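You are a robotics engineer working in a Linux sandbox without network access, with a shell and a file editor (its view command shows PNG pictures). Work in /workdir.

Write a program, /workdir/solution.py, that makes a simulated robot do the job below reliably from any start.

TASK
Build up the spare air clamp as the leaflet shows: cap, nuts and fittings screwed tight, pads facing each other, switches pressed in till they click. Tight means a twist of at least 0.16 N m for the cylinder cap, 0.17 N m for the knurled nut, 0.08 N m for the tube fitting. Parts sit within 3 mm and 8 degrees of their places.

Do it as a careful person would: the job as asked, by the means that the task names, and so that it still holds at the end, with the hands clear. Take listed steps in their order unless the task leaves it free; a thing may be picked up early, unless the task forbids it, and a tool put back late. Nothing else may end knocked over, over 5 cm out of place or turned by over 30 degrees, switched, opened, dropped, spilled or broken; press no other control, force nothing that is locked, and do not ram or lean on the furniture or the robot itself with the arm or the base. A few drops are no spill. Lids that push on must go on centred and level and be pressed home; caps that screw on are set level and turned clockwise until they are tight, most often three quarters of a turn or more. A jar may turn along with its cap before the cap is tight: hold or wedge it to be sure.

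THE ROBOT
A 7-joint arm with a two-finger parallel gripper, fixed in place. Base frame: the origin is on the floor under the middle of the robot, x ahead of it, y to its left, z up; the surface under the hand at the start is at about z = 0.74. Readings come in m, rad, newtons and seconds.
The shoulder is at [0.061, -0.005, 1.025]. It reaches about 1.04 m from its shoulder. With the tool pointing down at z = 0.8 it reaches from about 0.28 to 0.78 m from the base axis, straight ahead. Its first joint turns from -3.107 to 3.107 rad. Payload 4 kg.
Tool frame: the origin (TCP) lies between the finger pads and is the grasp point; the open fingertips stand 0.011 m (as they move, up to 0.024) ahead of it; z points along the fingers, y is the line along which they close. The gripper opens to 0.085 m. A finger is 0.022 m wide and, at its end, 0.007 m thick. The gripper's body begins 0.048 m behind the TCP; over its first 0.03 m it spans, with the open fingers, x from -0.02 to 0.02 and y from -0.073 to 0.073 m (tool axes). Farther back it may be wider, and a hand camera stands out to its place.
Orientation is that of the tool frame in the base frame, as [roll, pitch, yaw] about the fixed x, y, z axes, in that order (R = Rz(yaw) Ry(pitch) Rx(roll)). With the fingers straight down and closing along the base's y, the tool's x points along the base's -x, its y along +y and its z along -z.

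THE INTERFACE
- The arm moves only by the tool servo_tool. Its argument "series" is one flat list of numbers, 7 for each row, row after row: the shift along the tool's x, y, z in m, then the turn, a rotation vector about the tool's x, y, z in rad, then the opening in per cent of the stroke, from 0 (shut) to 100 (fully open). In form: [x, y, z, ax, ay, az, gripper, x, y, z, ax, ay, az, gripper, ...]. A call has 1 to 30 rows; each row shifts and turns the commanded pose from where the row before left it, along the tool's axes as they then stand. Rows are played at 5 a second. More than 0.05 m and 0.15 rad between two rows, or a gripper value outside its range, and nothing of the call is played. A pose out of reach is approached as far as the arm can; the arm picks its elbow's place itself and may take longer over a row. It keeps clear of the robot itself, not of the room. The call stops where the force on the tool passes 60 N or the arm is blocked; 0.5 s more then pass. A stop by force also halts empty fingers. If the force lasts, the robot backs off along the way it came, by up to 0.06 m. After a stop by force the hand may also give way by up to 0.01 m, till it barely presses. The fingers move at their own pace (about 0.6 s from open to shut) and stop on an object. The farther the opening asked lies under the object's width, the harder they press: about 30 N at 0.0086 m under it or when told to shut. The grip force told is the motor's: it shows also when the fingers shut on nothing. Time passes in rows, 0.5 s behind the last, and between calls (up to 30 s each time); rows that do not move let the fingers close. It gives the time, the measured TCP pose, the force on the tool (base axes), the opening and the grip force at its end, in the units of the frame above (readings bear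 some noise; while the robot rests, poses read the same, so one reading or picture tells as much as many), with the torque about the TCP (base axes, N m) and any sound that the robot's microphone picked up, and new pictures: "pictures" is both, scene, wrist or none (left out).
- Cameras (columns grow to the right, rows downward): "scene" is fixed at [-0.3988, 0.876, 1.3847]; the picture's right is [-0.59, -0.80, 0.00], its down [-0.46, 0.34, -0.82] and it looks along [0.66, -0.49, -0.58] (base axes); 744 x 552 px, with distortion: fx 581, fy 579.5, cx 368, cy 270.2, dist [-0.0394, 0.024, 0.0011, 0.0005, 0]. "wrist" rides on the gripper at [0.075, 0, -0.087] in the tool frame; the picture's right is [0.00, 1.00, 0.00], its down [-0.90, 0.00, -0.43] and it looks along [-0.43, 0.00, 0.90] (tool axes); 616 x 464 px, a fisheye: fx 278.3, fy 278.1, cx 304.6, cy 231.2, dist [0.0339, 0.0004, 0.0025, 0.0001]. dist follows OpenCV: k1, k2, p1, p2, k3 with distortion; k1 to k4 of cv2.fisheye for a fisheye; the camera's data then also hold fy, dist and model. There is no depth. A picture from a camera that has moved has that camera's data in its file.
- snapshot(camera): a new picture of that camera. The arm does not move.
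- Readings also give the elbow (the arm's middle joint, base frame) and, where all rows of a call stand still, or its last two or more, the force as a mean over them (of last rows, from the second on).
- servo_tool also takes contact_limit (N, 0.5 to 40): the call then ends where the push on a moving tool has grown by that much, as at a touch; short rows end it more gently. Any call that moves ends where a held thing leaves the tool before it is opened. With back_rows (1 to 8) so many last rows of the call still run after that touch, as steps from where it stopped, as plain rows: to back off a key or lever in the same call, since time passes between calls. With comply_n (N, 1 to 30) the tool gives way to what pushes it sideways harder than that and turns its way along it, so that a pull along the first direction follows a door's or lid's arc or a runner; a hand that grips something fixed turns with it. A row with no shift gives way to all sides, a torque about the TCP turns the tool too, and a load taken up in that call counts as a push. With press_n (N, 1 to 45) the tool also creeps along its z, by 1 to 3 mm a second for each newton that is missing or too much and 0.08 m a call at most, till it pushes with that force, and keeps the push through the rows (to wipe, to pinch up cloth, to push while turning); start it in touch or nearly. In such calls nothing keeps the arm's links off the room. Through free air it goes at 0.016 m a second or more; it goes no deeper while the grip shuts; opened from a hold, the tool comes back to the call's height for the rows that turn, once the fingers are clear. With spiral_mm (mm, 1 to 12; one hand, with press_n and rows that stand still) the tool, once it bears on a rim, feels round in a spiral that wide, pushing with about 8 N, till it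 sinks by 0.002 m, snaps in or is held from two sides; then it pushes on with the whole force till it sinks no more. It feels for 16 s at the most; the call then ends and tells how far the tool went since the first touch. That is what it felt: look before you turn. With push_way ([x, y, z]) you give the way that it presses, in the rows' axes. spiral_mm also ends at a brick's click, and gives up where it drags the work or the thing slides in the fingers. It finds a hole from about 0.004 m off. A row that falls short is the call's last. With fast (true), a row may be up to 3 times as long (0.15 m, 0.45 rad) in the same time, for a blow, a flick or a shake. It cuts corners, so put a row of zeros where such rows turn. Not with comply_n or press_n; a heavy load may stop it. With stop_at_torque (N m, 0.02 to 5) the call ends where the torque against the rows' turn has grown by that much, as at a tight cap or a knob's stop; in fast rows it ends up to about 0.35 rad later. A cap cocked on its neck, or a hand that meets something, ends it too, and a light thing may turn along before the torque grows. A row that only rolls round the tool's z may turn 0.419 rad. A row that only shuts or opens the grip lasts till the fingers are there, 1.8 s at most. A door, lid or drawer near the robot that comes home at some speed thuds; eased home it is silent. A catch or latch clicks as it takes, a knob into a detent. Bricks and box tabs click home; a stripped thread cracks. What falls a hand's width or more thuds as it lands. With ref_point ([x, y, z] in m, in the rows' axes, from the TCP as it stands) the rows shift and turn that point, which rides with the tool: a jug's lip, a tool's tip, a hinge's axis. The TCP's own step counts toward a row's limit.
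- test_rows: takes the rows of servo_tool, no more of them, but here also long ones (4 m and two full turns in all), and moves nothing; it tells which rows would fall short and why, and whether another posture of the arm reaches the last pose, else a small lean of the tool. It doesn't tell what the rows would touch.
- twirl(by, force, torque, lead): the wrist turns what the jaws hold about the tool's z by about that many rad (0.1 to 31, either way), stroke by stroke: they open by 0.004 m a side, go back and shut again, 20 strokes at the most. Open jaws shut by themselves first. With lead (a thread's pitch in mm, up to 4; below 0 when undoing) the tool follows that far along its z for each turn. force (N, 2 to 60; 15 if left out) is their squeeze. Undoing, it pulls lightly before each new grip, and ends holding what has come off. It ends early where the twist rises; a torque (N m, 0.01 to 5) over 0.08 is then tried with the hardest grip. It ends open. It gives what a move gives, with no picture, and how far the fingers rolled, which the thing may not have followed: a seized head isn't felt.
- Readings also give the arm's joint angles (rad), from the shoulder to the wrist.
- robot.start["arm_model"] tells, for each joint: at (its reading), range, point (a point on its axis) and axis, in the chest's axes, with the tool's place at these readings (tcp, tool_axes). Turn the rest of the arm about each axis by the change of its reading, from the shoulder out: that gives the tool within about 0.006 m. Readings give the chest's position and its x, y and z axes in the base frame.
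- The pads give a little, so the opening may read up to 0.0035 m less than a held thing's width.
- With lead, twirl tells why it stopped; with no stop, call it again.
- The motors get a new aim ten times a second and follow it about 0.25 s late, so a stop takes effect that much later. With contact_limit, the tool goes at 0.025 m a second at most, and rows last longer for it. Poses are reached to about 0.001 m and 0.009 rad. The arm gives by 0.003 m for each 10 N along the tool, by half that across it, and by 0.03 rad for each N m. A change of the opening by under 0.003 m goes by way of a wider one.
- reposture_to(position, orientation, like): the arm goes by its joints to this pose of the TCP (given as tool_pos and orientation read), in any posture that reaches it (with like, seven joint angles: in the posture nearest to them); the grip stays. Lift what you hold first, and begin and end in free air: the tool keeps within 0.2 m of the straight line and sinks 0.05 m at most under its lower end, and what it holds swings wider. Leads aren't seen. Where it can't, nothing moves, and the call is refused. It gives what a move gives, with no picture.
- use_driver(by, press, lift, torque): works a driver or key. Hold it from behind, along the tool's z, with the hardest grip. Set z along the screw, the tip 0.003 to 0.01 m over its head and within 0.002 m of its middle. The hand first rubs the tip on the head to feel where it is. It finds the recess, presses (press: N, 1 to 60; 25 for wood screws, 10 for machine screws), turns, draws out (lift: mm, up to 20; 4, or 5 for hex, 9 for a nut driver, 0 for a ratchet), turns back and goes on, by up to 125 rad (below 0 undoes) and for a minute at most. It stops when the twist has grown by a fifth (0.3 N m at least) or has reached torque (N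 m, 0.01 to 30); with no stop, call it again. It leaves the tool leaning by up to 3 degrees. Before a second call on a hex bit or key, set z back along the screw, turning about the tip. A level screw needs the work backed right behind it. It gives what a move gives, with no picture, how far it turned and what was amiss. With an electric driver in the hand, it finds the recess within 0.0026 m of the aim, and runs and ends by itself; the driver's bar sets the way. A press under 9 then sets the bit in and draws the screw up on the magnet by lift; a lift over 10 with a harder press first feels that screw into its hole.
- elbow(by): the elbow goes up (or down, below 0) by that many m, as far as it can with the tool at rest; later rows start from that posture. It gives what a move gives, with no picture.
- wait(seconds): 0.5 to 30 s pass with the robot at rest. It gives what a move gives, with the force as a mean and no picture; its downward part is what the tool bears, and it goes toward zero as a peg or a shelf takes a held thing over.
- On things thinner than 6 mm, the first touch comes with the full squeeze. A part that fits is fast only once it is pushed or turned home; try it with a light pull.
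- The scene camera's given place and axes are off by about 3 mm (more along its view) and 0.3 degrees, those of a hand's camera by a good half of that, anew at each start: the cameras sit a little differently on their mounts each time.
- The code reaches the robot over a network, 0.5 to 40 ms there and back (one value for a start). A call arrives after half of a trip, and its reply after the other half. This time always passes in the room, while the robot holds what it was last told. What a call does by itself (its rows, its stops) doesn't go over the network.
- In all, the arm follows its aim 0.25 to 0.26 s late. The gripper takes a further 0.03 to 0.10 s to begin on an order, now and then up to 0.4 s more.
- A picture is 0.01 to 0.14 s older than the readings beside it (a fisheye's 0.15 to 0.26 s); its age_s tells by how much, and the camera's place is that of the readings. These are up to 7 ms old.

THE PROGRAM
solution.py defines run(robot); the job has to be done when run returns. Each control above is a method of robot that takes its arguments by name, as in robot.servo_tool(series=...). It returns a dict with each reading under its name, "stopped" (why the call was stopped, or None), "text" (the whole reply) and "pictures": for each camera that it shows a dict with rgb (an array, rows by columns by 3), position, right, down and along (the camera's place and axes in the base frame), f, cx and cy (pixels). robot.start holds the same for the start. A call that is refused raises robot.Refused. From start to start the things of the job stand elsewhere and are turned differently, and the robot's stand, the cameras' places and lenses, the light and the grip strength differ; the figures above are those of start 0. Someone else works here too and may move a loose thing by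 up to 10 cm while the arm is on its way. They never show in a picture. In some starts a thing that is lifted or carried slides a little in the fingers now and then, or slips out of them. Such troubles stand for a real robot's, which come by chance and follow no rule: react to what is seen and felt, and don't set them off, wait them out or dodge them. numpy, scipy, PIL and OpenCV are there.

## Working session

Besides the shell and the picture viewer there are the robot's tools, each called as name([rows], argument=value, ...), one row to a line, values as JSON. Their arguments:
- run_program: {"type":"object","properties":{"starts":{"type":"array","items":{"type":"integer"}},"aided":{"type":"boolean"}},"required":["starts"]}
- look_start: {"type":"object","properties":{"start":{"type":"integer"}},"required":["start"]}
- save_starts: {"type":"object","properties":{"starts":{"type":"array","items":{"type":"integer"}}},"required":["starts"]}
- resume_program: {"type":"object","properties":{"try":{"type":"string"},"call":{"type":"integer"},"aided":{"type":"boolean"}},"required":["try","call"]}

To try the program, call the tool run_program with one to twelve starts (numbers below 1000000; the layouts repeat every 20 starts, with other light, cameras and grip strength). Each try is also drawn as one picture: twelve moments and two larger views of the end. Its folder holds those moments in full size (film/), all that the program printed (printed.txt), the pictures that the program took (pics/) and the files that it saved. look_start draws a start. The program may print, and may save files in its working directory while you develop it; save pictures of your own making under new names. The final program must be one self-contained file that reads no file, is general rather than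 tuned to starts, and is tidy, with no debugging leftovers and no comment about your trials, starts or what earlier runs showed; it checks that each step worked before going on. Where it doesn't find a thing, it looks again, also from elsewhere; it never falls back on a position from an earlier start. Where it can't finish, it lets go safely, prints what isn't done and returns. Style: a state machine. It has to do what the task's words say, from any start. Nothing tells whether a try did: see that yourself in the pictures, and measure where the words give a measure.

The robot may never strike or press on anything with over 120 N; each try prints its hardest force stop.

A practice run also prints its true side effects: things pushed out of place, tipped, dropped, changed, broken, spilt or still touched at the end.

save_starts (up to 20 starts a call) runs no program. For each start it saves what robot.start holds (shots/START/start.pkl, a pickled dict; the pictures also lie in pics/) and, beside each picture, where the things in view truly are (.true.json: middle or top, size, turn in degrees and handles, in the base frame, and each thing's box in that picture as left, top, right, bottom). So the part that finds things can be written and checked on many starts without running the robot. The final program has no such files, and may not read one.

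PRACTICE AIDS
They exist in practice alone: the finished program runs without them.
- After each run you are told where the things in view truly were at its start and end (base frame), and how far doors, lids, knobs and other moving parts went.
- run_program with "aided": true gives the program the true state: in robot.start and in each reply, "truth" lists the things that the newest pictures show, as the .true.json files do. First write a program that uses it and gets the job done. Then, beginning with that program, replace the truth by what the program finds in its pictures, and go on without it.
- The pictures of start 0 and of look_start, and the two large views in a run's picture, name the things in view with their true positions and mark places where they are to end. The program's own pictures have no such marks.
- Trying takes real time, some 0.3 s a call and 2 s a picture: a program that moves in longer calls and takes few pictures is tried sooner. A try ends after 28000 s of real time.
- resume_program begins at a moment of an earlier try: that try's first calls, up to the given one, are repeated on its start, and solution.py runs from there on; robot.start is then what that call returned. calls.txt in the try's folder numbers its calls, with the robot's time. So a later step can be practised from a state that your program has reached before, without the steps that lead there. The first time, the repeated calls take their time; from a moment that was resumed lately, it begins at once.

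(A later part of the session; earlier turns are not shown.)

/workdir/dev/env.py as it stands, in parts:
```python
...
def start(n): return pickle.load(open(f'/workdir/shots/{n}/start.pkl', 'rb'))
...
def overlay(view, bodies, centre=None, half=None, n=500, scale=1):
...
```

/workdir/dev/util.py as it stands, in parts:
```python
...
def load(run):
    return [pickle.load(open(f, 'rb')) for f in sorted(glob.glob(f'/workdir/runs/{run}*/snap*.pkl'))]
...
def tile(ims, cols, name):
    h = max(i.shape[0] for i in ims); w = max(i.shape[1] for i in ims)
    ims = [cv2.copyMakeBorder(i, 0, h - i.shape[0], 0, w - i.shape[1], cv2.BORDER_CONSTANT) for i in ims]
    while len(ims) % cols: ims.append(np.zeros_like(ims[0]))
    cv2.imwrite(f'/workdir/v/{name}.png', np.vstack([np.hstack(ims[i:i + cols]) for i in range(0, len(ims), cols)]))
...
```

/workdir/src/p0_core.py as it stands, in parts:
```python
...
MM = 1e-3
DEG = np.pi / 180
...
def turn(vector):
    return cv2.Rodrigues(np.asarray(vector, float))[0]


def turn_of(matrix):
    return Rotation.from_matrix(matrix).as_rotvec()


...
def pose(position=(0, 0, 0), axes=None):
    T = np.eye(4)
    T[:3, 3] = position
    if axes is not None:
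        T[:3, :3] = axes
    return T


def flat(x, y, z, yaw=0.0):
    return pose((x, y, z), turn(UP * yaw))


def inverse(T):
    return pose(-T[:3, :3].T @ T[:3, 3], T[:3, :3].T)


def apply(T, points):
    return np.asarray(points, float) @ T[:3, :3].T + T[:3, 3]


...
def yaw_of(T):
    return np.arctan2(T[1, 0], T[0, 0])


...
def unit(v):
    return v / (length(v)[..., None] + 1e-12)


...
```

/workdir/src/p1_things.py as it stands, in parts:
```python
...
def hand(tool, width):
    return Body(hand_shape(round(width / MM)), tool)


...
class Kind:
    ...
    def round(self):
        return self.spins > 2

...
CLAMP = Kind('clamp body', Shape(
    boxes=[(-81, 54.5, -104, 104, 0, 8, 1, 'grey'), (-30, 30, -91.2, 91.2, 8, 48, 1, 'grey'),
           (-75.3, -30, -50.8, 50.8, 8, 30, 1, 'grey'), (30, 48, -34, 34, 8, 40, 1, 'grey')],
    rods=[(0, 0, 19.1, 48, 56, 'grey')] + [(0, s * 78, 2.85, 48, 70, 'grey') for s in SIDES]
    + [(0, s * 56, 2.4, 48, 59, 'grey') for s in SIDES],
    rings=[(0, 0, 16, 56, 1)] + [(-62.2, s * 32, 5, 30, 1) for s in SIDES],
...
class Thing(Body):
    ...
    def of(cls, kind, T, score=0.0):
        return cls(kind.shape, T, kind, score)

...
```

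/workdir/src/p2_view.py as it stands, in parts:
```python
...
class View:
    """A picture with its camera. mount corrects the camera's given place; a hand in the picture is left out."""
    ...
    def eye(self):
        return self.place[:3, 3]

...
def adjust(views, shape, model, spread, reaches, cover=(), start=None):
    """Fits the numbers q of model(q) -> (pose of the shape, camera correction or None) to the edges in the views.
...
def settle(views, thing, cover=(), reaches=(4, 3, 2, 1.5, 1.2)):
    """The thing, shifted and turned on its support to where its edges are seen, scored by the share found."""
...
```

run_program(starts=[12,13,14,15,16,17,18,19], aided=true)

```text
start 12: the program ran to its end; ended at 29 s after 18 calls; force stops 0; side effects: none; picture: runs/018_start12/film.png
truly, at the start (base frame, m): brass piston middle [0.129, 0.779, 0.765], turned 36.0 degrees; piston spring middle [0.407, 0.396, 0.747], turned -162.0 degrees; clamp jaw middle [0.046, 0.7, 0.767], turned 125.0 degrees; grip pad middle [0.025, 0.554, 0.759], turned -3.0 degrees; clamp jaw middle [0.118, 0.668, 0.767], turned -152.0 degrees; grip pad middle [0.228, 0.714, 0.759], turned -76.0 degrees; cylinder cap middle [0.288, 0.652, 0.747], turned 137.0 degrees; knurled nut middle [0.365, 0.449, 0.747], turned 57.0 degrees; tube fitting middle [0.418, 0.336, 0.755], turned 44.0 degrees; reed switch middle [0.193, 0.401, 0.759], turned -45.0 degrees; knurled nut middle [0.376, 0.303, 0.747], turned 136.0 degrees; tube fitting middle [0.066, 0.616, 0.755], turned 117.0 degrees; reed switch middle [0.221, 0.373, 0.759], turned -45.0 degrees; red lead middle [0.449, 0.203, 0.743]; red plug middle [0.508, 0.295, 0.746], turned -45.0 degrees; red plug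 middle [0.54, 0.264, 0.746], turned -45.0 degrees
truly, at the end (base frame, m): brass piston middle [0.129, 0.779, 0.765], turned 36.0 degrees; piston spring middle [0.407, 0.396, 0.747], turned -162.0 degrees; clamp jaw middle [0.046, 0.7, 0.767], turned 125.0 degrees; grip pad middle [0.025, 0.554, 0.759], turned -3.0 degrees; clamp jaw middle [0.118, 0.668, 0.767], turned -152.0 degrees; grip pad middle [0.228, 0.714, 0.759], turned -76.0 degrees; cylinder cap middle [0.288, 0.652, 0.747], turned 137.0 degrees; knurled nut middle [0.365, 0.449, 0.747], turned 57.0 degrees; tube fitting middle [0.418, 0.336, 0.755], turned 44.0 degrees; reed switch middle [0.193, 0.401, 0.759], turned -45.0 degrees; knurled nut middle [0.376, 0.303, 0.747], turned 136.0 degrees; tube fitting middle [0.066, 0.616, 0.755], turned 117.0 degrees; reed switch middle [0.221, 0.373, 0.759], turned -45.0 degrees; leaflet middle [0.429, 0.724, 0.873], turned -49.0 degrees; red plug middle [0.508, 0.295, 0.746], turned -45.0 degrees; red lead middle [0.449, 0.203, 0.743]

start 13: the program ran to its end; ended at 31 s after 18 calls; force stops 0; side effects: none; picture: runs/018_start13/film.png
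truly, at the start (base frame, m): brass piston middle [0.155, 0.497, 0.765], turned 70.0 degrees; piston spring middle [0.344, 0.629, 0.747], turned 176.0 degrees; clamp jaw middle [-0.029, 0.586, 0.767], turned -58.0 degrees; grip pad middle [0.388, 0.442, 0.759], turned -61.0 degrees; clamp jaw middle [0.064, 0.529, 0.767], turned -74.0 degrees; grip pad middle [0.305, 0.665, 0.759], turned 120.0 degrees; cylinder cap middle [0.21, 0.676, 0.747], turned 16.0 degrees; knurled nut middle [0.435, 0.51, 0.747], turned 175.0 degrees; tube fitting middle [0.356, 0.421, 0.748], turned -135.0 degrees; reed switch middle [0.228, 0.366, 0.759], turned -45.0 degrees; knurled nut middle [0.407, 0.402, 0.747], turned 115.0 degrees; tube fitting middle [0.242, 0.289, 0.755], turned -67.0 degrees; reed switch middle [0.257, 0.337, 0.759], turned -45.0 degrees; red lead middle [0.484, 0.168, 0.743]; red plug middle [0.544, 0.259, 0.746], turned -45.0 degrees
truly, at the end (base frame, m): brass piston middle [0.155, 0.497, 0.765], turned 70.0 degrees; piston spring middle [0.344, 0.629, 0.747], turned 176.0 degrees; clamp jaw middle [-0.029, 0.586, 0.767], turned -58.0 degrees; grip pad middle [0.388, 0.442, 0.759], turned -61.0 degrees; clamp jaw middle [0.064, 0.529, 0.767], turned -74.0 degrees; grip pad middle [0.305, 0.665, 0.759], turned 120.0 degrees; cylinder cap middle [0.21, 0.676, 0.747], turned 16.0 degrees; knurled nut middle [0.435, 0.51, 0.747], turned 175.0 degrees; tube fitting middle [0.356, 0.421, 0.748], turned -135.0 degrees; reed switch middle [0.228, 0.366, 0.759], turned -45.0 degrees; knurled nut middle [0.407, 0.402, 0.747], turned 115.0 degrees; tube fitting middle [0.242, 0.289, 0.755], turned -67.0 degrees; reed switch middle [0.257, 0.337, 0.759],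 turned -45.0 degrees; leaflet middle [0.451, 0.735, 0.873], turned -46.0 degrees; red plug middle [0.544, 0.259, 0.746], turned -45.0 degrees; red lead middle [0.484, 0.168, 0.743]

start 14: the program ran to its end; ended at 30 s after 18 calls; force stops 0; side effects: none; picture: runs/018_start14/film.png
truly, at the start (base frame, m): brass piston middle [0.105, 0.534, 0.765], turned 102.0 degrees; piston spring middle [0.474, 0.512, 0.747], turned 163.0 degrees; clamp jaw middle [0.128, 0.631, 0.767], turned -179.0 degrees; grip pad middle [0.199, 0.543, 0.759], turned 168.0 degrees; clamp jaw middle [0.17, 0.764, 0.767], turned -38.0 degrees; grip pad middle [0.488, 0.426, 0.759], turned 92.0 degrees; cylinder cap middle [0.098, 0.717, 0.747], turned -1.0 degrees; knurled nut middle [0.392, 0.42, 0.747], turned -74.0 degrees; tube fitting middle [0.047, 0.683, 0.755], turned 61.0 degrees; reed switch middle [0.264, 0.401, 0.759], turned -45.0 degrees; knurled nut middle [0.34, 0.405, 0.747], turned 130.0 degrees; tube fitting middle [0.196, 0.707, 0.755], turned 57.0 degrees; reed switch middle [0.292, 0.373, 0.759], turned -45.0 degrees
truly, at the end (base frame, m): brass piston middle [0.105, 0.534, 0.765], turned 102.0 degrees; piston spring middle [0.474, 0.512, 0.747], turned 163.0 degrees; clamp jaw middle [0.128, 0.631, 0.767], turned -179.0 degrees; grip pad middle [0.199, 0.543, 0.759], turned 168.0 degrees; clamp jaw middle [0.17, 0.764, 0.767], turned -38.0 degrees; grip pad middle [0.488, 0.426, 0.759], turned 92.0 degrees; cylinder cap middle [0.098, 0.717, 0.747], turned -1.0 degrees; knurled nut middle [0.392, 0.42, 0.747], turned -74.0 degrees; tube fitting middle [0.047, 0.683, 0.755], turned 61.0 degrees; reed switch middle [0.264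, 0.401, 0.759], turned -45.0 degrees; knurled nut middle [0.34, 0.405, 0.747], turned 130.0 degrees; tube fitting middle [0.196, 0.707, 0.755], turned 57.0 degrees; reed switch middle [0.292, 0.373, 0.759], turned -45.0 degrees; leaflet middle [0.493, 0.717, 0.873], turned -49.0 degrees; red plug middle [0.579, 0.295, 0.746], turned -45.0 degrees; red lead middle [0.519, 0.203, 0.743]

start 15: the program ran to its end; ended at 31 s after 18 calls; force stops 0; side effects: none; picture: runs/018_start15/film.png
truly, at the start (base frame, m): brass piston middle [0.401, 0.281, 0.765], turned 53.0 degrees; piston spring middle [0.598, 0.363, 0.747], turned -173.0 degrees; clamp jaw middle [0.511, 0.513, 0.767], turned -92.0 degrees; grip pad middle [0.642, 0.417, 0.759], turned -44.0 degrees; clamp jaw middle [0.609, 0.505, 0.767], turned -22.0 degrees; grip pad middle [0.365, 0.334, 0.759], turned 83.0 degrees; cylinder cap middle [0.384, 0.424, 0.747], turned 137.0 degrees; knurled nut middle [0.52, 0.086, 0.747], turned 142.0 degrees; tube fitting middle [0.442, 0.161, 0.755], turned 145.0 degrees; reed switch middle [0.37, 0.197, 0.759], turned -90.0 degrees; knurled nut middle [0.392, 0.07, 0.747], turned 113.0 degrees; tube fitting middle [0.628, 0.239, 0.755], turned -110.0 degrees; reed switch middle [0.37, 0.157, 0.759], turned -90.0 degrees; red plug middle [0.518, -0.101, 0.746], turned -90.0 degrees; red lead middle [0.411, -0.123, 0.743]
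truly, at the end (base frame, m): brass piston middle [0.401, 0.281, 0.765], turned 53.0 degrees; piston spring middle [0.598, 0.363, 0.747], turned -173.0 degrees; clamp jaw middle [0.511, 0.513, 0.767], turned -92.0 degrees; grip pad middle [0.642, 0.417, 0.759], turned -44.0 degrees; clamp jaw middle [0.609, 0.505, 0.767], turned -22.0 degrees; grip pad middle [0.365, 0.334, 0.759], turned 83.0 degrees; cylinder cap middle [0.384, 0.424, 0.747], turned 137.0 degrees; knurled nut middle [0.52, 0.086, 0.747], turned 142.0 degrees; tube fitting middle [0.442, 0.161, 0.755], turned 145.0 degrees; reed switch middle [0.37, 0.197, 0.759], turned -90.0 degrees; knurled nut middle [0.392, 0.07, 0.747], turned 113.0 degrees; tube fitting middle [0.628, 0.239, 0.755], turned -110.0 degrees; reed switch middle [0.37, 0.157, 0.759], turned -90.0 degrees; leaflet middle [0.781, 0.319, 0.873], turned -92.0 degrees; red plug middle [0.518, -0.101, 0.746], turned -90.0 degrees; red lead middle [0.411, -0.123, 0.743]

start 16: the program ran to its end; ended at 30 s after 18 calls; force stops 0; side effects: none; picture: runs/018_start16/film.png
truly, at the start (base frame, m): brass piston middle [0.499, 0.415, 0.765], turned 67.0 degrees; piston spring middle [0.716, 0.422, 0.747], turned -99.0 degrees; clamp jaw middle [0.502, 0.492, 0.767], turned -95.0 degrees; grip pad middle [0.691, 0.055, 0.759], turned -5.0 degrees; clamp jaw middle [0.605, 0.517, 0.767], turned 34.0 degrees; grip pad middle [0.726, 0.158, 0.759], turned -12.0 degrees; cylinder cap middle [0.431, 0.519, 0.747], turned 86.0 degrees; knurled nut middle [0.58, 0.131, 0.747], turned -5.0 degrees; tube fitting middle [0.525, 0.004, 0.755], turned 174.0 degrees; reed switch middle [0.47, 0.197, 0.759],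 turned -90.0 degrees; knurled nut middle [0.515, 0.175, 0.747], turned 119.0 degrees; tube fitting middle [0.72, 0.317, 0.755], turned 87.0 degrees; reed switch middle [0.47, 0.157, 0.759], turned -90.0 degrees; red lead middle [0.511, -0.123, 0.743]
truly, at the end (base frame, m): brass piston middle [0.499, 0.415, 0.765], turned 67.0 degrees; piston spring middle [0.716, 0.422, 0.747], turned -99.0 degrees; clamp jaw middle [0.502, 0.492, 0.767], turned -95.0 degrees; grip pad middle [0.691, 0.055, 0.759], turned -5.0 degrees; clamp jaw middle [0.605, 0.517, 0.767], turned 34.0 degrees; grip pad middle [0.726, 0.158, 0.759], turned -12.0 degrees; cylinder cap middle [0.431, 0.519, 0.747], turned 86.0 degrees; knurled nut middle [0.58, 0.131, 0.747], turned -5.0 degrees; tube fitting middle [0.525, 0.004, 0.755], turned 174.0 degrees; reed switch middle [0.47, 0.197, 0.759], turned -90.0 degrees; knurled nut middle [0.515, 0.175, 0.747], turned 119.0 degrees; tube fitting middle [0.72, 0.317, 0.755], turned 87.0 degrees; reed switch middle [0.47, 0.157, 0.759], turned -90.0 degrees; leaflet middle [0.88, 0.319, 0.873], turned -92.0 degrees; red plug middle [0.618, -0.101, 0.746], turned -90.0 degrees; red lead middle [0.511, -0.123, 0.743]

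start 17: the program ran to its end; ended at 31 s after 18 calls; force stops 0; side effects: none; picture: runs/018_start17/film.png
truly, at the start (base frame, m): brass piston middle [0.068, 0.599, 0.765], turned -15.0 degrees; piston spring middle [0.322, 0.344, 0.747], turned -108.0 degrees; clamp jaw middle [0.319, 0.662, 0.767], turned -37.0 degrees; grip pad middle [0.479, 0.498, 0.759], turned -161.0 degrees; clamp jaw middle [0.157, 0.658, 0.767], turned -44.0 degrees; grip pad middle [0.457, 0.311, 0.759], turned 140.0 degrees; cylinder cap middle [0.243, 0.823, 0.747], turned -89.0 degrees; knurled nut middle [0.404, 0.582, 0.747], turned -47.0 degrees; tube fitting middle [0.182, 0.455, 0.755], turned 124.0 degrees; reed switch middle [0.264, 0.33, 0.759], turned -45.0 degrees; knurled nut middle [0.144, 0.58, 0.747], turned 112.0 degrees; tube fitting middle [0.344, 0.604, 0.748], turned 137.0 degrees; reed switch middle [0.292, 0.302, 0.759], turned -45.0 degrees; red lead middle [0.519, 0.132, 0.743]; red plug middle [0.579, 0.224, 0.746], turned -45.0 degrees; red plug middle [0.61, 0.193, 0.746], turned -45.0 degrees
truly, at the end (base frame, m): brass piston middle [0.068, 0.599, 0.765], turned -15.0 degrees; piston spring middle [0.322, 0.344, 0.747], turned -108.0 degrees; clamp jaw middle [0.319, 0.662, 0.767], turned -37.0 degrees; grip pad middle [0.479, 0.498, 0.759], turned -161.0 degrees; clamp jaw middle [0.157, 0.658, 0.767], turned -44.0 degrees; grip pad middle [0.457, 0.311, 0.759], turned 140.0 degrees; cylinder cap middle [0.243, 0.823, 0.747], turned -89.0 degrees; knurled nut middle [0.404, 0.582, 0.747], turned -47.0 degrees; tube fitting middle [0.182, 0.455, 0.755], turned 124.0 degrees; reed switch middle [0.264, 0.33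, 0.759], turned -45.0 degrees; knurled nut middle [0.144, 0.58, 0.747], turned 112.0 degrees; tube fitting middle [0.344, 0.604, 0.748], turned 137.0 degrees; reed switch middle [0.292, 0.302, 0.759], turned -45.0 degrees; leaflet middle [0.496, 0.69, 0.873], turned -45.0 degrees; red plug middle [0.579, 0.224, 0.746], turned -45.0 degrees; red lead middle [0.519, 0.132, 0.743]

start 18: the program ran to its end; ended at 29 s after 18 calls; force stops 0; side effects: none; picture: runs/018_start18/film.png
truly, at the start (base frame, m): brass piston middle [0.356, 0.593, 0.765], turned 7.0 degrees; piston spring middle [0.294, 0.511, 0.747], turned 22.0 degrees; clamp jaw middle [0.394, 0.518, 0.767], turned 122.0 degrees; grip pad middle [0.55, 0.022, 0.759], turned -112.0 degrees; clamp jaw middle [0.465, 0.475, 0.767], turned 124.0 degrees; grip pad middle [0.625, 0.155, 0.759], turned 120.0 degrees; cylinder cap middle [0.244, 0.445, 0.747], turned 176.0 degrees; knurled nut middle [0.267, 0.327, 0.747], turned 6.0 degrees; tube fitting middle [0.566, 0.073, 0.755], turned 122.0 degrees; reed switch middle [0.441, 0.153, 0.759], turned -45.0 degrees; knurled nut middle [0.622, 0.334, 0.747], turned 105.0 degrees; tube fitting middle [0.346, 0.286, 0.755], turned -43.0 degrees; reed switch middle [0.469, 0.125, 0.759], turned -45.0 degrees; contact bridge middle [0.069, 0.575, 0.755], turned -45.0 degrees; contact bridge middle [0.097, 0.603, 0.755], turned -45.0 degrees; contact bridge middle [0.125, 0.631, 0.755], turned -45.0 degrees
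truly, at the end (base frame, m): brass piston middle [0.356, 0.593, 0.765], turned 7.0 degrees; piston spring middle [0.294, 0.511, 0.747], turned 22.0 degrees; clamp jaw middle [0.394, 0.518, 0.767], turned 122.0 degrees; grip pad middle [0.55, 0.022, 0.759], turned -112.0 degrees; clamp jaw middle [0.465, 0.475, 0.767], turned 124.0 degrees; grip pad middle [0.625, 0.155, 0.759], turned 120.0 degrees; cylinder cap middle [0.244, 0.445, 0.747], turned 176.0 degrees; knurled nut middle [0.267, 0.327, 0.747], turned 6.0 degrees; tube fitting middle [0.566, 0.073, 0.755], turned 122.0 degrees; reed switch middle [0.441, 0.153, 0.759], turned -45.0 degrees; knurled nut middle [0.622, 0.334, 0.747], turned 105.0 degrees; tube fitting middle [0.346, 0.286, 0.755], turned -43.0 degrees; reed switch middle [0.469, 0.125, 0.759], turned -45.0 degrees; leaflet middle [0.663, 0.489, 0.873], turned -46.0 degrees; red plug middle [0.756, 0.047, 0.746], turned -45.0 degrees

start 19: the program ran to its end; ended at 30 s after 18 calls; force stops 0; side effects: none; picture: runs/018_start19/film.png
truly, at the start (base frame, m): brass piston middle [0.499, 0.544, 0.765], turned -160.0 degrees; piston spring middle [0.413, 0.204, 0.747], turned -83.0 degrees; clamp jaw middle [0.552, 0.461, 0.767], turned -115.0 degrees; grip pad middle [0.468, 0.084, 0.759], turned -92.0 degrees; clamp jaw middle [0.402, 0.361, 0.767], turned 172.0 degrees; grip pad middle [0.378, 0.004, 0.759], turned -155.0 degrees; cylinder cap middle [0.518, 0.138, 0.747], turned 82.0 degrees; knurled nut middle [0.523, 0.011, 0.747], turned -166.0 degrees; tube fitting middle [0.627, 0.085, 0.755], turned 80.0 degrees; reed switch middle [0.37, 0.197, 0.759], turned -90.0 degrees; knurled nut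 middle [0.607, 0.151, 0.747], turned -50.0 degrees; tube fitting middle [0.313, 0.28, 0.755], turned -99.0 degrees; reed switch middle [0.37, 0.157, 0.759], turned -90.0 degrees; red plug middle [0.518, -0.101, 0.746], turned -90.0 degrees; red lead middle [0.411, -0.123, 0.743]; leaflet middle [0.776, 0.274, 0.873], turned -88.0 degrees
truly, at the end (base frame, m): brass piston middle [0.499, 0.544, 0.765], turned -160.0 degrees; piston spring middle [0.413, 0.204, 0.747], turned -83.0 degrees; clamp jaw middle [0.552, 0.461, 0.767], turned -115.0 degrees; grip pad middle [0.468, 0.084, 0.759], turned -92.0 degrees; clamp jaw middle [0.402, 0.361, 0.767], turned 172.0 degrees; grip pad middle [0.378, 0.004, 0.759], turned -155.0 degrees; cylinder cap middle [0.518, 0.138, 0.747], turned 82.0 degrees; knurled nut middle [0.523, 0.011, 0.747], turned -166.0 degrees; tube fitting middle [0.627, 0.085, 0.755], turned 80.0 degrees; reed switch middle [0.37, 0.197, 0.759], turned -90.0 degrees; knurled nut middle [0.607, 0.151, 0.747], turned -50.0 degrees; tube fitting middle [0.313, 0.28, 0.755], turned -99.0 degrees; reed switch middle [0.37, 0.157, 0.759], turned -90.0 degrees; leaflet middle [0.776, 0.274, 0.873], turned -88.0 degrees; red plug middle [0.518, -0.101, 0.746], turned -90.0 degrees; red lead middle [0.411, -0.123, 0.743]
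```

```bash
cd /workdir; for s in 10 1 6; do grep -v '^$' runs/017_start$s/printed.txt; done
```

```text
[-0.122, 0.04, 0.019, 1.564, 0.002, 1.536, -1.553] 17.8
True 0 21.7 [ 0.51  0.42  1.23 -0.  ] [-0.206, 0.309, -0.246, 1.602, 0.075, 1.237, -0.066] [-0.9  1.   2.1] 1.013
True 0 25.3 [ 0.57  0.48  1.31 -0.52] [0.304, 0.463, -0.305, 1.384, 0.14, 1.314, -0.625] [ 1.4 -0.4  1.7] 1.013
True -4 28.9 [ 0.67  0.6   1.44 -0.86] [0.726, 0.742, -0.271, 0.906, 0.194, 1.445, -0.953] [-0.6 -3.1  1.6] 1.009
True 0 33.7 [0.52 0.49 1.01 1.14] [-0.009, 0.667, -0.688, 1.562, 0.464, 1.079, 0.768] [ 1.2 -2.   0.2] 0.903
True 0 39.9 [ 0.56  0.52  1.07 -2.13] [0.616, 0.623, 0.138, 1.457, -0.091, 1.065, -2.039] [-0.   0.5  1.5] 0.903
True 0 43.7 [ 0.53  0.5   0.95 -0.5 ] [0.314, 0.644, -0.272, 1.562, 0.204, 0.963, -0.661] [0.2 0.8 0.8] 0.873
[-0.218, 0.555, -0.826, 1.389, 0.407, 1.37, 2.531] 0.0
True 0 9.2 [0.67 0.6  1.53 0.09] [0.585, 0.744, -0.216, 0.883, 0.147, 1.527, 0.023] [-0.4 -0.6  0.2] 1.013
True -4 12.8 [ 0.65  0.58  1.4  -0.31] [0.97, 0.695, -0.223, 0.998, 0.154, 1.393, -0.387] [-0.3 -1.5  0.1] 1.007
True -12 16.4 [ 0.67  0.61  1.28 -0.63] [1.316, 0.789, -0.209, 0.878, 0.176, 1.281, -0.707] [ 0.3 -0.9 -0.2] 0.994
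True 0 20.5 [0.67 0.64 1.34 1.33] [0.813, 0.951, -0.513, 0.902, 0.419, 1.374, 1.124] [-0.4 -0.6  0.1] 0.903
True 0 26.5 [ 0.68  0.66  1.41 -1.91] [1.145, 0.953, 0.108, 0.794, -0.089, 1.396, -1.861] [-0.2 -0.6  0.3] 0.903
True 0 30.3 [ 0.66  0.64  1.28 -0.29] [0.979, 0.946, -0.208, 0.93, 0.178, 1.279, -0.382] [ 0.  -0.3  0.5] 0.873
[-0.51, 0.449, -1.257, 1.386, 0.424, 1.604, 2.442] 0.0
True 0 9.7 [0.66 0.59 1.52 0.55] [0.031, 0.768, -0.464, 0.887, 0.316, 1.543, 0.391] [ 0.5 -0.2  0.7] 1.013
True 0 13.2 [0.59 0.51 1.34 0.14] [0.328, 0.56, -0.529, 1.285, 0.278, 1.368, -0.066] [ 0.5  1.  -0.6] 1.013
True 0 15.9 [ 0.61  0.53  1.38 -0.32] [0.791, 0.607, -0.553, 1.216, 0.311, 1.4, -0.539] [ 1.1 -3.7 -1.8] 1.013
True 0 19.7 [0.57 0.54 1.1  1.77] [0.124, 0.838, -0.881, 1.358, 0.653, 1.244, 1.304] [0.6 1.3 0.2] 0.903
True 0 25.6 [ 0.56  0.53  1.08 -1.5 ] [0.644, 0.642, -0.087, 1.428, 0.058, 1.068, -1.534] [ 0.7 -1.3 -0.1] 0.903
True 0 30.2 [0.55 0.53 1.   0.13] [0.356, 0.738, -0.485, 1.447, 0.37, 1.051, -0.145] [0.8 0.2 0.6] 0.873
```

```bash
cd /workdir; cat >> dev/env.py <<'EOF'
def snaps(n):
    return load(f'01[78]_start{n}/') if False else [pickle.load(open(f, 'rb')) for f in sorted(glob.glob(f'/workdir/runs/01[78]_start{n}/snap*.pkl'))]
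def view_of(d, mount=np.eye(4)): return View(d, mount, hand(d['tool'], d['opening']))
EOF
cat >> src/p3_find.py <<'EOF'


def calibrate(views, clamp, cover=()):
    """The clamp's pose and the correction of the hand camera's place, both from the clamp's edges in the views."""
    def model(q):
        return clamp.pose @ flat(q[0], q[1], 0, q[2]), pose(q[3:6], turn(q[6:]))

    spread = (10 * MM, 10 * MM, 0.05) + (1.5 * MM,) * 3 + (0.004,) * 3
    q, share = adjust(views, CLAMP.shape, model, spread, (8, 6, 4, 3, 2, 1.5, 1.2, 1.2), cover)
    T, mount = model(q)
    for view in views:
        view.place = view.given @ mount
    return Thing.of(CLAMP, T, share), mount
EOF
cat > dev/t2.py <<'EOF'
exec(open('/workdir/dev/env.py').read())
C = pickle.load(open('/workdir/dev/clamps.pkl', 'rb')); out = {}; ims = []
for n in range(20):
    vs = [view_of(d) for d in snaps(n)]; t = time.time()
    c0 = settle(vs[1:2], Thing.of(CLAMP, C[n]), reaches=(10, 8, 6, 4, 3))
    c, m = calibrate(vs, c0)
    c2, m2 = calibrate(vs[3:], c0); c3, m3 = calibrate(vs[:3] + vs[5:], c0)
    c, m = calibrate(vs, c0)
    # where does each mount put a point 20 mm ahead of the TCP?
    d = snaps(n)[0]; G = inverse(d['tool']) @ vs[0].given; P = np.array([0, 0, 0.02])
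    def tipv(mm): return apply(G @ mm @ inverse(m) @ inverse(G), P) - P
    print(n, len(vs), (c.pose[:2, 3] * 1000).round(2), round(yaw_of(c.pose) / DEG, 2), round(c.score, 2), (m[:3, 3] * 1000), turn_of(m[:3, :3]) * 1000, '| sub', (c2.pose - c.pose)[:2, 3] * 1000, tipv(m2) * 1000, (c3.pose - c.pose)[:2, 3] * 1000, round(time.time() - t, 1))
    out[n] = (c.pose, m)
    if n in (0, 12): ims += [overlay(v, [c], c.middle, 0.12, 500) for v in vs[3:]]
tile(ims, 3, 'a'); pickle.dump(out, open('/workdir/dev/calib.pkl', 'wb'))
EOF
python3 dev/t2.py
```

```text
0 6 [246.52 574.23] 45.01 0.43 [ 1.47  0.3  -3.84] [1.02 2.26 2.88] | sub [-1.27  1.24] [-0.05 -0.17  0.47] [-0.05 -2.11] 3.3
1 6 [384.21 577.28] 44.98 0.79 [-0.04  0.05 -1.56] [ 0.17  0.64 -1.41] | sub [0.01 0.02] [ 0.23 -0.08  0.04] [-0.36 -0.19] 3.2
2 6 [529.13 287.2 ] -0.02 0.7 [-1.22  1.1  -0.32] [-4.85 -1.78 -0.18] | sub [-0.   -0.02] [-0.1   0.07  0.03] [ 1.07 -1.14] 3.1
3 6 [529.59 336.5 ] 0.01 0.63 [ 0.72 -0.46 -2.32] [-0.5  -0.93 -0.5 ] | sub [-0.    0.03] [ 0.09 -0.09 -0.06] [-1.28  0.87] 3.1
4 6 [489.51 401.26] 44.97 0.74 [0.31 1.9  2.9 ] [1.4  2.07 0.1 ] | sub [ 0.06 -0.04] [ 0.33  0.24 -0.03] [1.76 2.29] 3.0
5 6 [277.84 612.61] 45.03 0.77 [-1.   -1.04  0.87] [ 2.13 -2.9   0.7 ] | sub [ 0.07 -0.02] [0.28 0.06 0.  ] [ 0.13 -1.12] 3.3
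6 6 [490.81 330.11] 45.02 0.73 [-0.19  0.45 -3.99] [-1.18  1.95 -6.68] | sub [0.02 0.04] [ 0.08 -0.11 -0.05] [-0.73 -1.13] 3.4
7 6 [530.13 287.32] 0.01 0.79 [-1.59  1.4   3.48] [-0.62  0.05  1.15] | sub [ 0.02 -0.05] [0.21 0.13 0.05] [ 2.41 -2.06] 3.3
8 6 [560.63 329.64] 44.98 0.77 [ 1.18 -0.07 -0.53] [-1.05  0.64 -2.34] | sub [ 0.02 -0.02] [-0.01  0.09  0.09] [-0.87  0.86] 3.4
9 6 [348.   612.87] 44.99 0.75 [ 1.49 -0.24 -2.39] [ 1.76 -1.25 -0.5 ] | sub [0.03 0.04] [ 0.18 -0.21  0.03] [-2.01  0.23] 3.3
10 6 [530.23 236.97] -0.01 0.74 [-1.1  -0.25  0.25] [ 0.22  0.64 -1.58] | sub [ 0.02 -0.02] [ 0.12 -0.1  -0.01] [-0.32 -1.26] 3.2
11 6 [278.38 471.87] 44.96 0.79 [ 1.19  1.11 -1.76] [-1.   -1.04  1.07] | sub [-0.03  0.02] [-0.08 -0.2   0.2 ] [-0.46  1.25] 3.3
12 6 [242.89 577.97] 44.96 0.79 [0.13 2.26 1.59] [-0.11  0.77  3.31] | sub [ 0.02 -0.02] [-0.   -0.05  0.04] [1.91 0.82] 3.0
13 6 [277.25 542.56] 45.01 0.68 [0.16 1.44 0.12] [1.67 3.16 0.18] | sub [ 0.04 -0.  ] [ 0.22 -0.06 -0.04] [0.93 1.02] 3.1
14 6 [313.28 577.02] 45.0 0.74 [0.37 1.99 0.69] [-3.91 -2.6   2.87] | sub [-0.02  0.  ] [ 0.03 -0.02  0.01] [1.06 0.21] 3.2
15 6 [530.32 287.93] 0.0 0.66 [-0.15 -0.27 -4.67] [ 1.28  4.54 -1.59] | sub [ 0.01 -0.11] [ 0.19  0.09 -0.06] [-2.46 -0.04] 3.1
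16 6 [629.48 287.9 ] 0.0 0.78 [ 0.88 -0.77 -2.92] [-4.49  0.73  4.06] | sub [-0.01  0.01] [-0.07  0.04  0.1 ] [-1.38  1.28] 3.5
17 6 [313.72 507.39] 45.0 0.76 [ 1.26 -0.37  0.09] [-4.69  2.32  0.7 ] | sub [ 0.04 -0.04] [ 0.09  0.   -0.01] [-1.09  0.5 ] 3.3
18 6 [489.66 330.44] 45.01 0.67 [-0.57  0.02  2.77] [-0.76 -1.83 -0.46] | sub [-0.13  2.62] [ 0.63  0.57 -1.02] [1.75 0.24] 3.4
19 6 [529.65 287.55] 0.06 0.78 [0.6  0.2  1.17] [-4.7  -1.67  2.21] | sub [-0.03  0.01] [-0.18 -0.09  0.12] [0.57 0.24] 3.1
```

View /workdir/v/a.png

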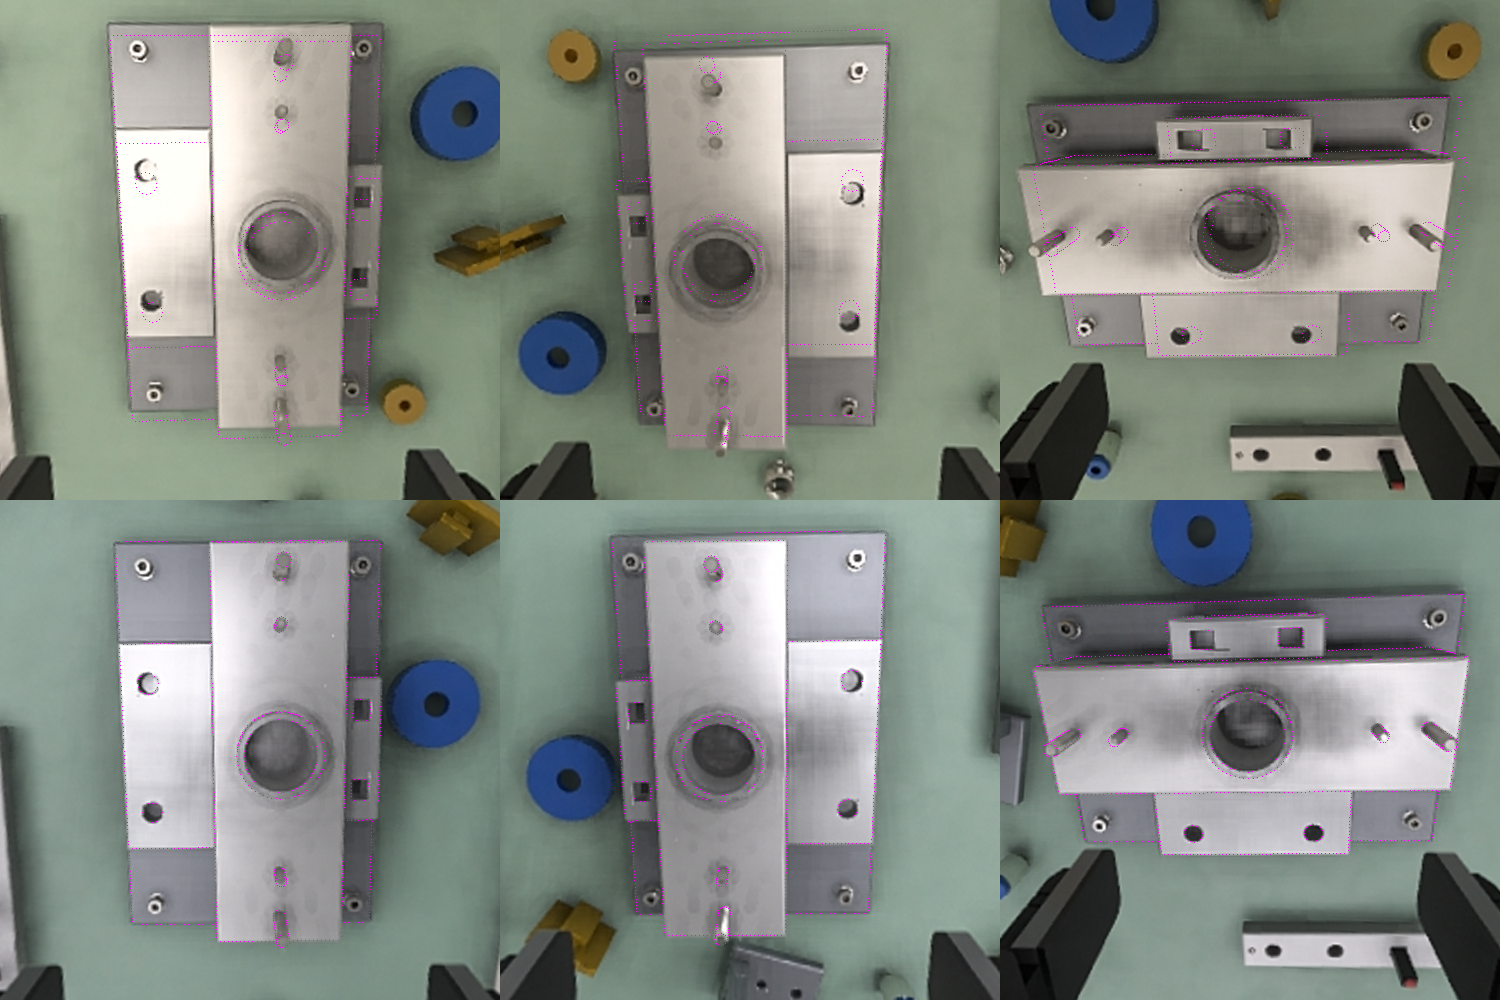

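```bash
cd /workdir; cat > dev/t3.py <<'EOF'
exec(open('/workdir/dev/env.py').read())
cal = pickle.load(open('/workdir/dev/calib.pkl', 'rb'))
for n in (2, 7, 15, 19, 0, 12):
    print(n, (cal[n][0][:2, 3] * 1000).round(2), start(n)['chest position'])
    for d in snaps(n):
        v = View(d); G = inverse(d['tool']) @ v.given
        Rn = np.stack([(0, 1, 0), unit(np.array([-0.9, 0, -0.43])), unit(np.array([-0.43, 0, 0.9]))], 1)
        print('   tool-frame', (G[:3, 3] - (0.075, 0, -0.087)) * 1000, 'base', d['tool'][:3, :3] @ (G[:3, 3] - (0.075, 0, -0.087)) * 1000, turn_of(G[:3, :3] @ Rn.T) * 1000, d['position'], d['right'])
EOF
python3 dev/t3.py
```

```text
2 [529.13 287.2 ] [-0.0001, -0.0001, 1.0248]
   tool-frame [-0.5  -0.11 -0.6 ] base [-0.5   0.11  0.6 ] [1.   1.5  0.24] [0.56 0.05 1.1 ] [-0.01 -1.   -0.  ]
   tool-frame [-0.52 -0.12  0.05] base [-0.52  0.12 -0.05] [-0.35 -0.01  0.63] [0.56 0.29 1.1 ] [-0.01 -1.   -0.  ]
   tool-frame [-0.66 -0.09 -0.15] base [-0.67  0.09  0.09] [ 0.09  1.18 -0.19] [0.53 0.49 1.1 ] [-0.01 -0.99 -0.1 ]
   tool-frame [ 0.07 -0.77 -0.25] base [-0.77  0.08  0.25] [-0.25  1.66 -0.7 ] [0.51 0.33 0.99] [ 1.   -0.01  0.  ]
   tool-frame [0.35 0.72 0.17] base [-0.72 -0.35 -0.17] [ 0.14 -0.69  0.12] [0.51 0.25 0.99] [-1.    0.01 -0.  ]
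   tool-frame [-0.62  0.3  -0.05] base [-0.62 -0.29  0.05] [1.42 1.1  0.02] [0.58 0.29 0.96] [-0.01 -1.    0.  ]
7 [530.13 287.32] [0.0001, 0.0001, 1.0248]
   tool-frame [ 0.63  0.17 -0.25] base [ 0.63 -0.16  0.25] [0.51 0.78 0.33] [0.56 0.05 1.1 ] [ 0.01 -1.   -0.  ]
   tool-frame [ 0.5  -0.06 -0.3 ] base [0.5  0.06 0.3 ] [1.1  0.05 0.14] [0.56 0.29 1.1 ] [ 0. -1. -0.]
   tool-frame [ 0.35  0.09 -0.3 ] base [ 0.33 -0.12  0.32] [0.07 1.18 1.13] [0.53 0.49 1.1 ] [ 0.01 -0.99 -0.1 ]
   tool-frame [-0.03  0.38 -0.25] base [ 0.38 -0.03  0.25] [ 1.2   1.44 -0.3 ] [0.51 0.33 0.99] [ 1.  0. -0.]
   tool-frame [ 0.1  -0.33 -0.4 ] base [ 0.33 -0.1   0.4 ] [-0.34  0.88  0.03] [0.51 0.25 0.99] [-1.   -0.01 -0.  ]
   tool-frame [ 0.74 -0.24 -0.13] base [0.74 0.24 0.13] [ 0.63 -1.2   0.82] [0.58 0.29 0.96] [-0. -1. -0.]
15 [530.32 287.93] [-0.0, -0.0001, 1.0249]
   tool-frame [ 0.31 -0.52 -0.27] base [0.32 0.51 0.28] [1.01 1.12 1.31] [0.55 0.05 1.1 ] [-0.01 -1.   -0.  ]
   tool-frame [ 0.11 -0.49 -0.17] base [0.12 0.49 0.18] [1.27 1.43 0.1 ] [0.55 0.29 1.1 ] [-0.01 -1.   -0.  ]
   tool-frame [ 0.31 -0.44 -0.25] base [0.29 0.41 0.32] [1.04 1.45 1.2 ] [0.52 0.49 1.1 ] [-0.01 -1.   -0.1 ]
   tool-frame [ 0.63  0.27 -0.25] base [0.28 0.63 0.25] [ 0.08  2.23 -0.28] [0.5  0.33 0.99] [ 1.   -0.01  0.  ]
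   tool-frame [-0.3  -0.34 -0.  ] base [0.34 0.3  0.  ] [ 0.91 -0.9   1.5 ] [0.5  0.25 0.99] [-1.    0.01 -0.  ]
   tool-frame [ 0.12 -0.29 -0.16] base [0.12 0.29 0.15] [2.6  2.11 1.39] [0.57 0.29 0.96] [-0.01 -1.    0.01]
19 [529.65 287.55] [0.0, -0.0, 1.0249]
   tool-frame [-0.37 -0.26 -0.15] base [-0.36  0.27  0.15] [-0.47  2.73  0.71] [0.56 0.05 1.1 ] [-0.02 -1.   -0.  ]
   tool-frame [-0.17 -0.54 -0.05] base [-0.16  0.54  0.05] [-0.62  2.24 -0.38] [0.56 0.29 1.1 ] [-0.02 -1.   -0.  ]
   tool-frame [-0.36 -0.42 -0.41] base [-0.39  0.38  0.42] [-0.8   1.91 -0.58] [0.53 0.49 1.1 ] [-0.01 -0.99 -0.1 ]
   tool-frame [ 0.5  -0.48 -0.1 ] base [-0.47  0.51  0.1 ] [-0.7   0.02  0.56] [0.51 0.33 0.99] [ 1.   -0.02  0.  ]
   tool-frame [-0.55  0.28  0.15] base [-0.27  0.56 -0.15] [-0.27  1.57 -1.49] [0.51 0.25 0.99] [-1.    0.01 -0.  ]
   tool-frame [-0.4  -0.26 -0.2 ] base [-0.4   0.26  0.2 ] [ 0.64  1.84 -1.66] [0.58 0.29 0.96] [-0.02 -1.    0.01]
0 [246.52 574.23] [0.0001, 0.0, 1.0249]
   tool-frame [ 0.21 -0.11 -0.35] base [0.07 0.22 0.35] [1.72 2.34 1.03] [0.44 0.42 1.1 ] [ 0.7  -0.72 -0.  ]
   tool-frame [-0.22 -0.16 -0.35] base [-0.27 -0.04  0.35] [2.95 2.78 0.5 ] [0.27 0.59 1.1 ] [ 0.7  -0.71 -0.  ]
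   tool-frame [ 0.21 -0.39 -0.46] base [-0.12  0.32  0.54] [ 3.    1.31 -0.84] [0.09 0.69 1.09] [ 0.7  -0.7  -0.14]
   tool-frame [ 0.33  0.11 -0.12] base [-0.15  0.31  0.13] [-1.93  2.53  0.07] [0.2  0.59 0.99] [0.72 0.7  0.  ]
   tool-frame [-0.5   0.04 -0.35] base [-0.38  0.33  0.35] [0.11 0.58 1.07] [0.26 0.53 0.99] [-0.71 -0.7  -0.  ]
   tool-frame [-0.19 -0.32 -0.3 ] base [-0.36  0.1   0.3 ] [2.08 2.13 0.59] [0.28 0.61 0.96] [ 0.7  -0.71  0.  ]
12 [242.89 577.97] [0.0001, -0.0, 1.0248]
   tool-frame [ 0.74  0.32 -0.3 ] base [0.75 0.29 0.3 ] [ 0.48  0.55 -2.2 ] [0.44 0.42 1.1 ] [ 0.7  -0.72  0.  ]
   tool-frame [ 0.59 -0.11 -0.6 ] base [0.35 0.49 0.6 ] [ 0.68  0.32 -2.27] [0.27 0.6  1.1 ] [ 0.7  -0.72  0.  ]
   tool-frame [0.8  0.14 0.01] base [0.67 0.45 0.1 ] [ 1.53 -0.1  -2.13] [0.1  0.69 1.09] [ 0.7  -0.7  -0.14]
   tool-frame [-0.29  0.66 -0.15] base [0.67 0.26 0.15] [-0.12  1.72 -2.24] [0.21 0.59 0.99] [0.71 0.7  0.  ]
   tool-frame [ 0.45 -0.48 -0.3 ] base [0.66 0.01 0.3 ] [-0.71 -0.32 -2.82] [0.27 0.53 0.99] [-0.71 -0.7  -0.  ]
   tool-frame [0.67 0.46 0.  ] base [0.81 0.14 0.  ] [ 0.69  0.12 -1.82] [0.29 0.61 0.96] [ 0.7  -0.72  0.  ]
```

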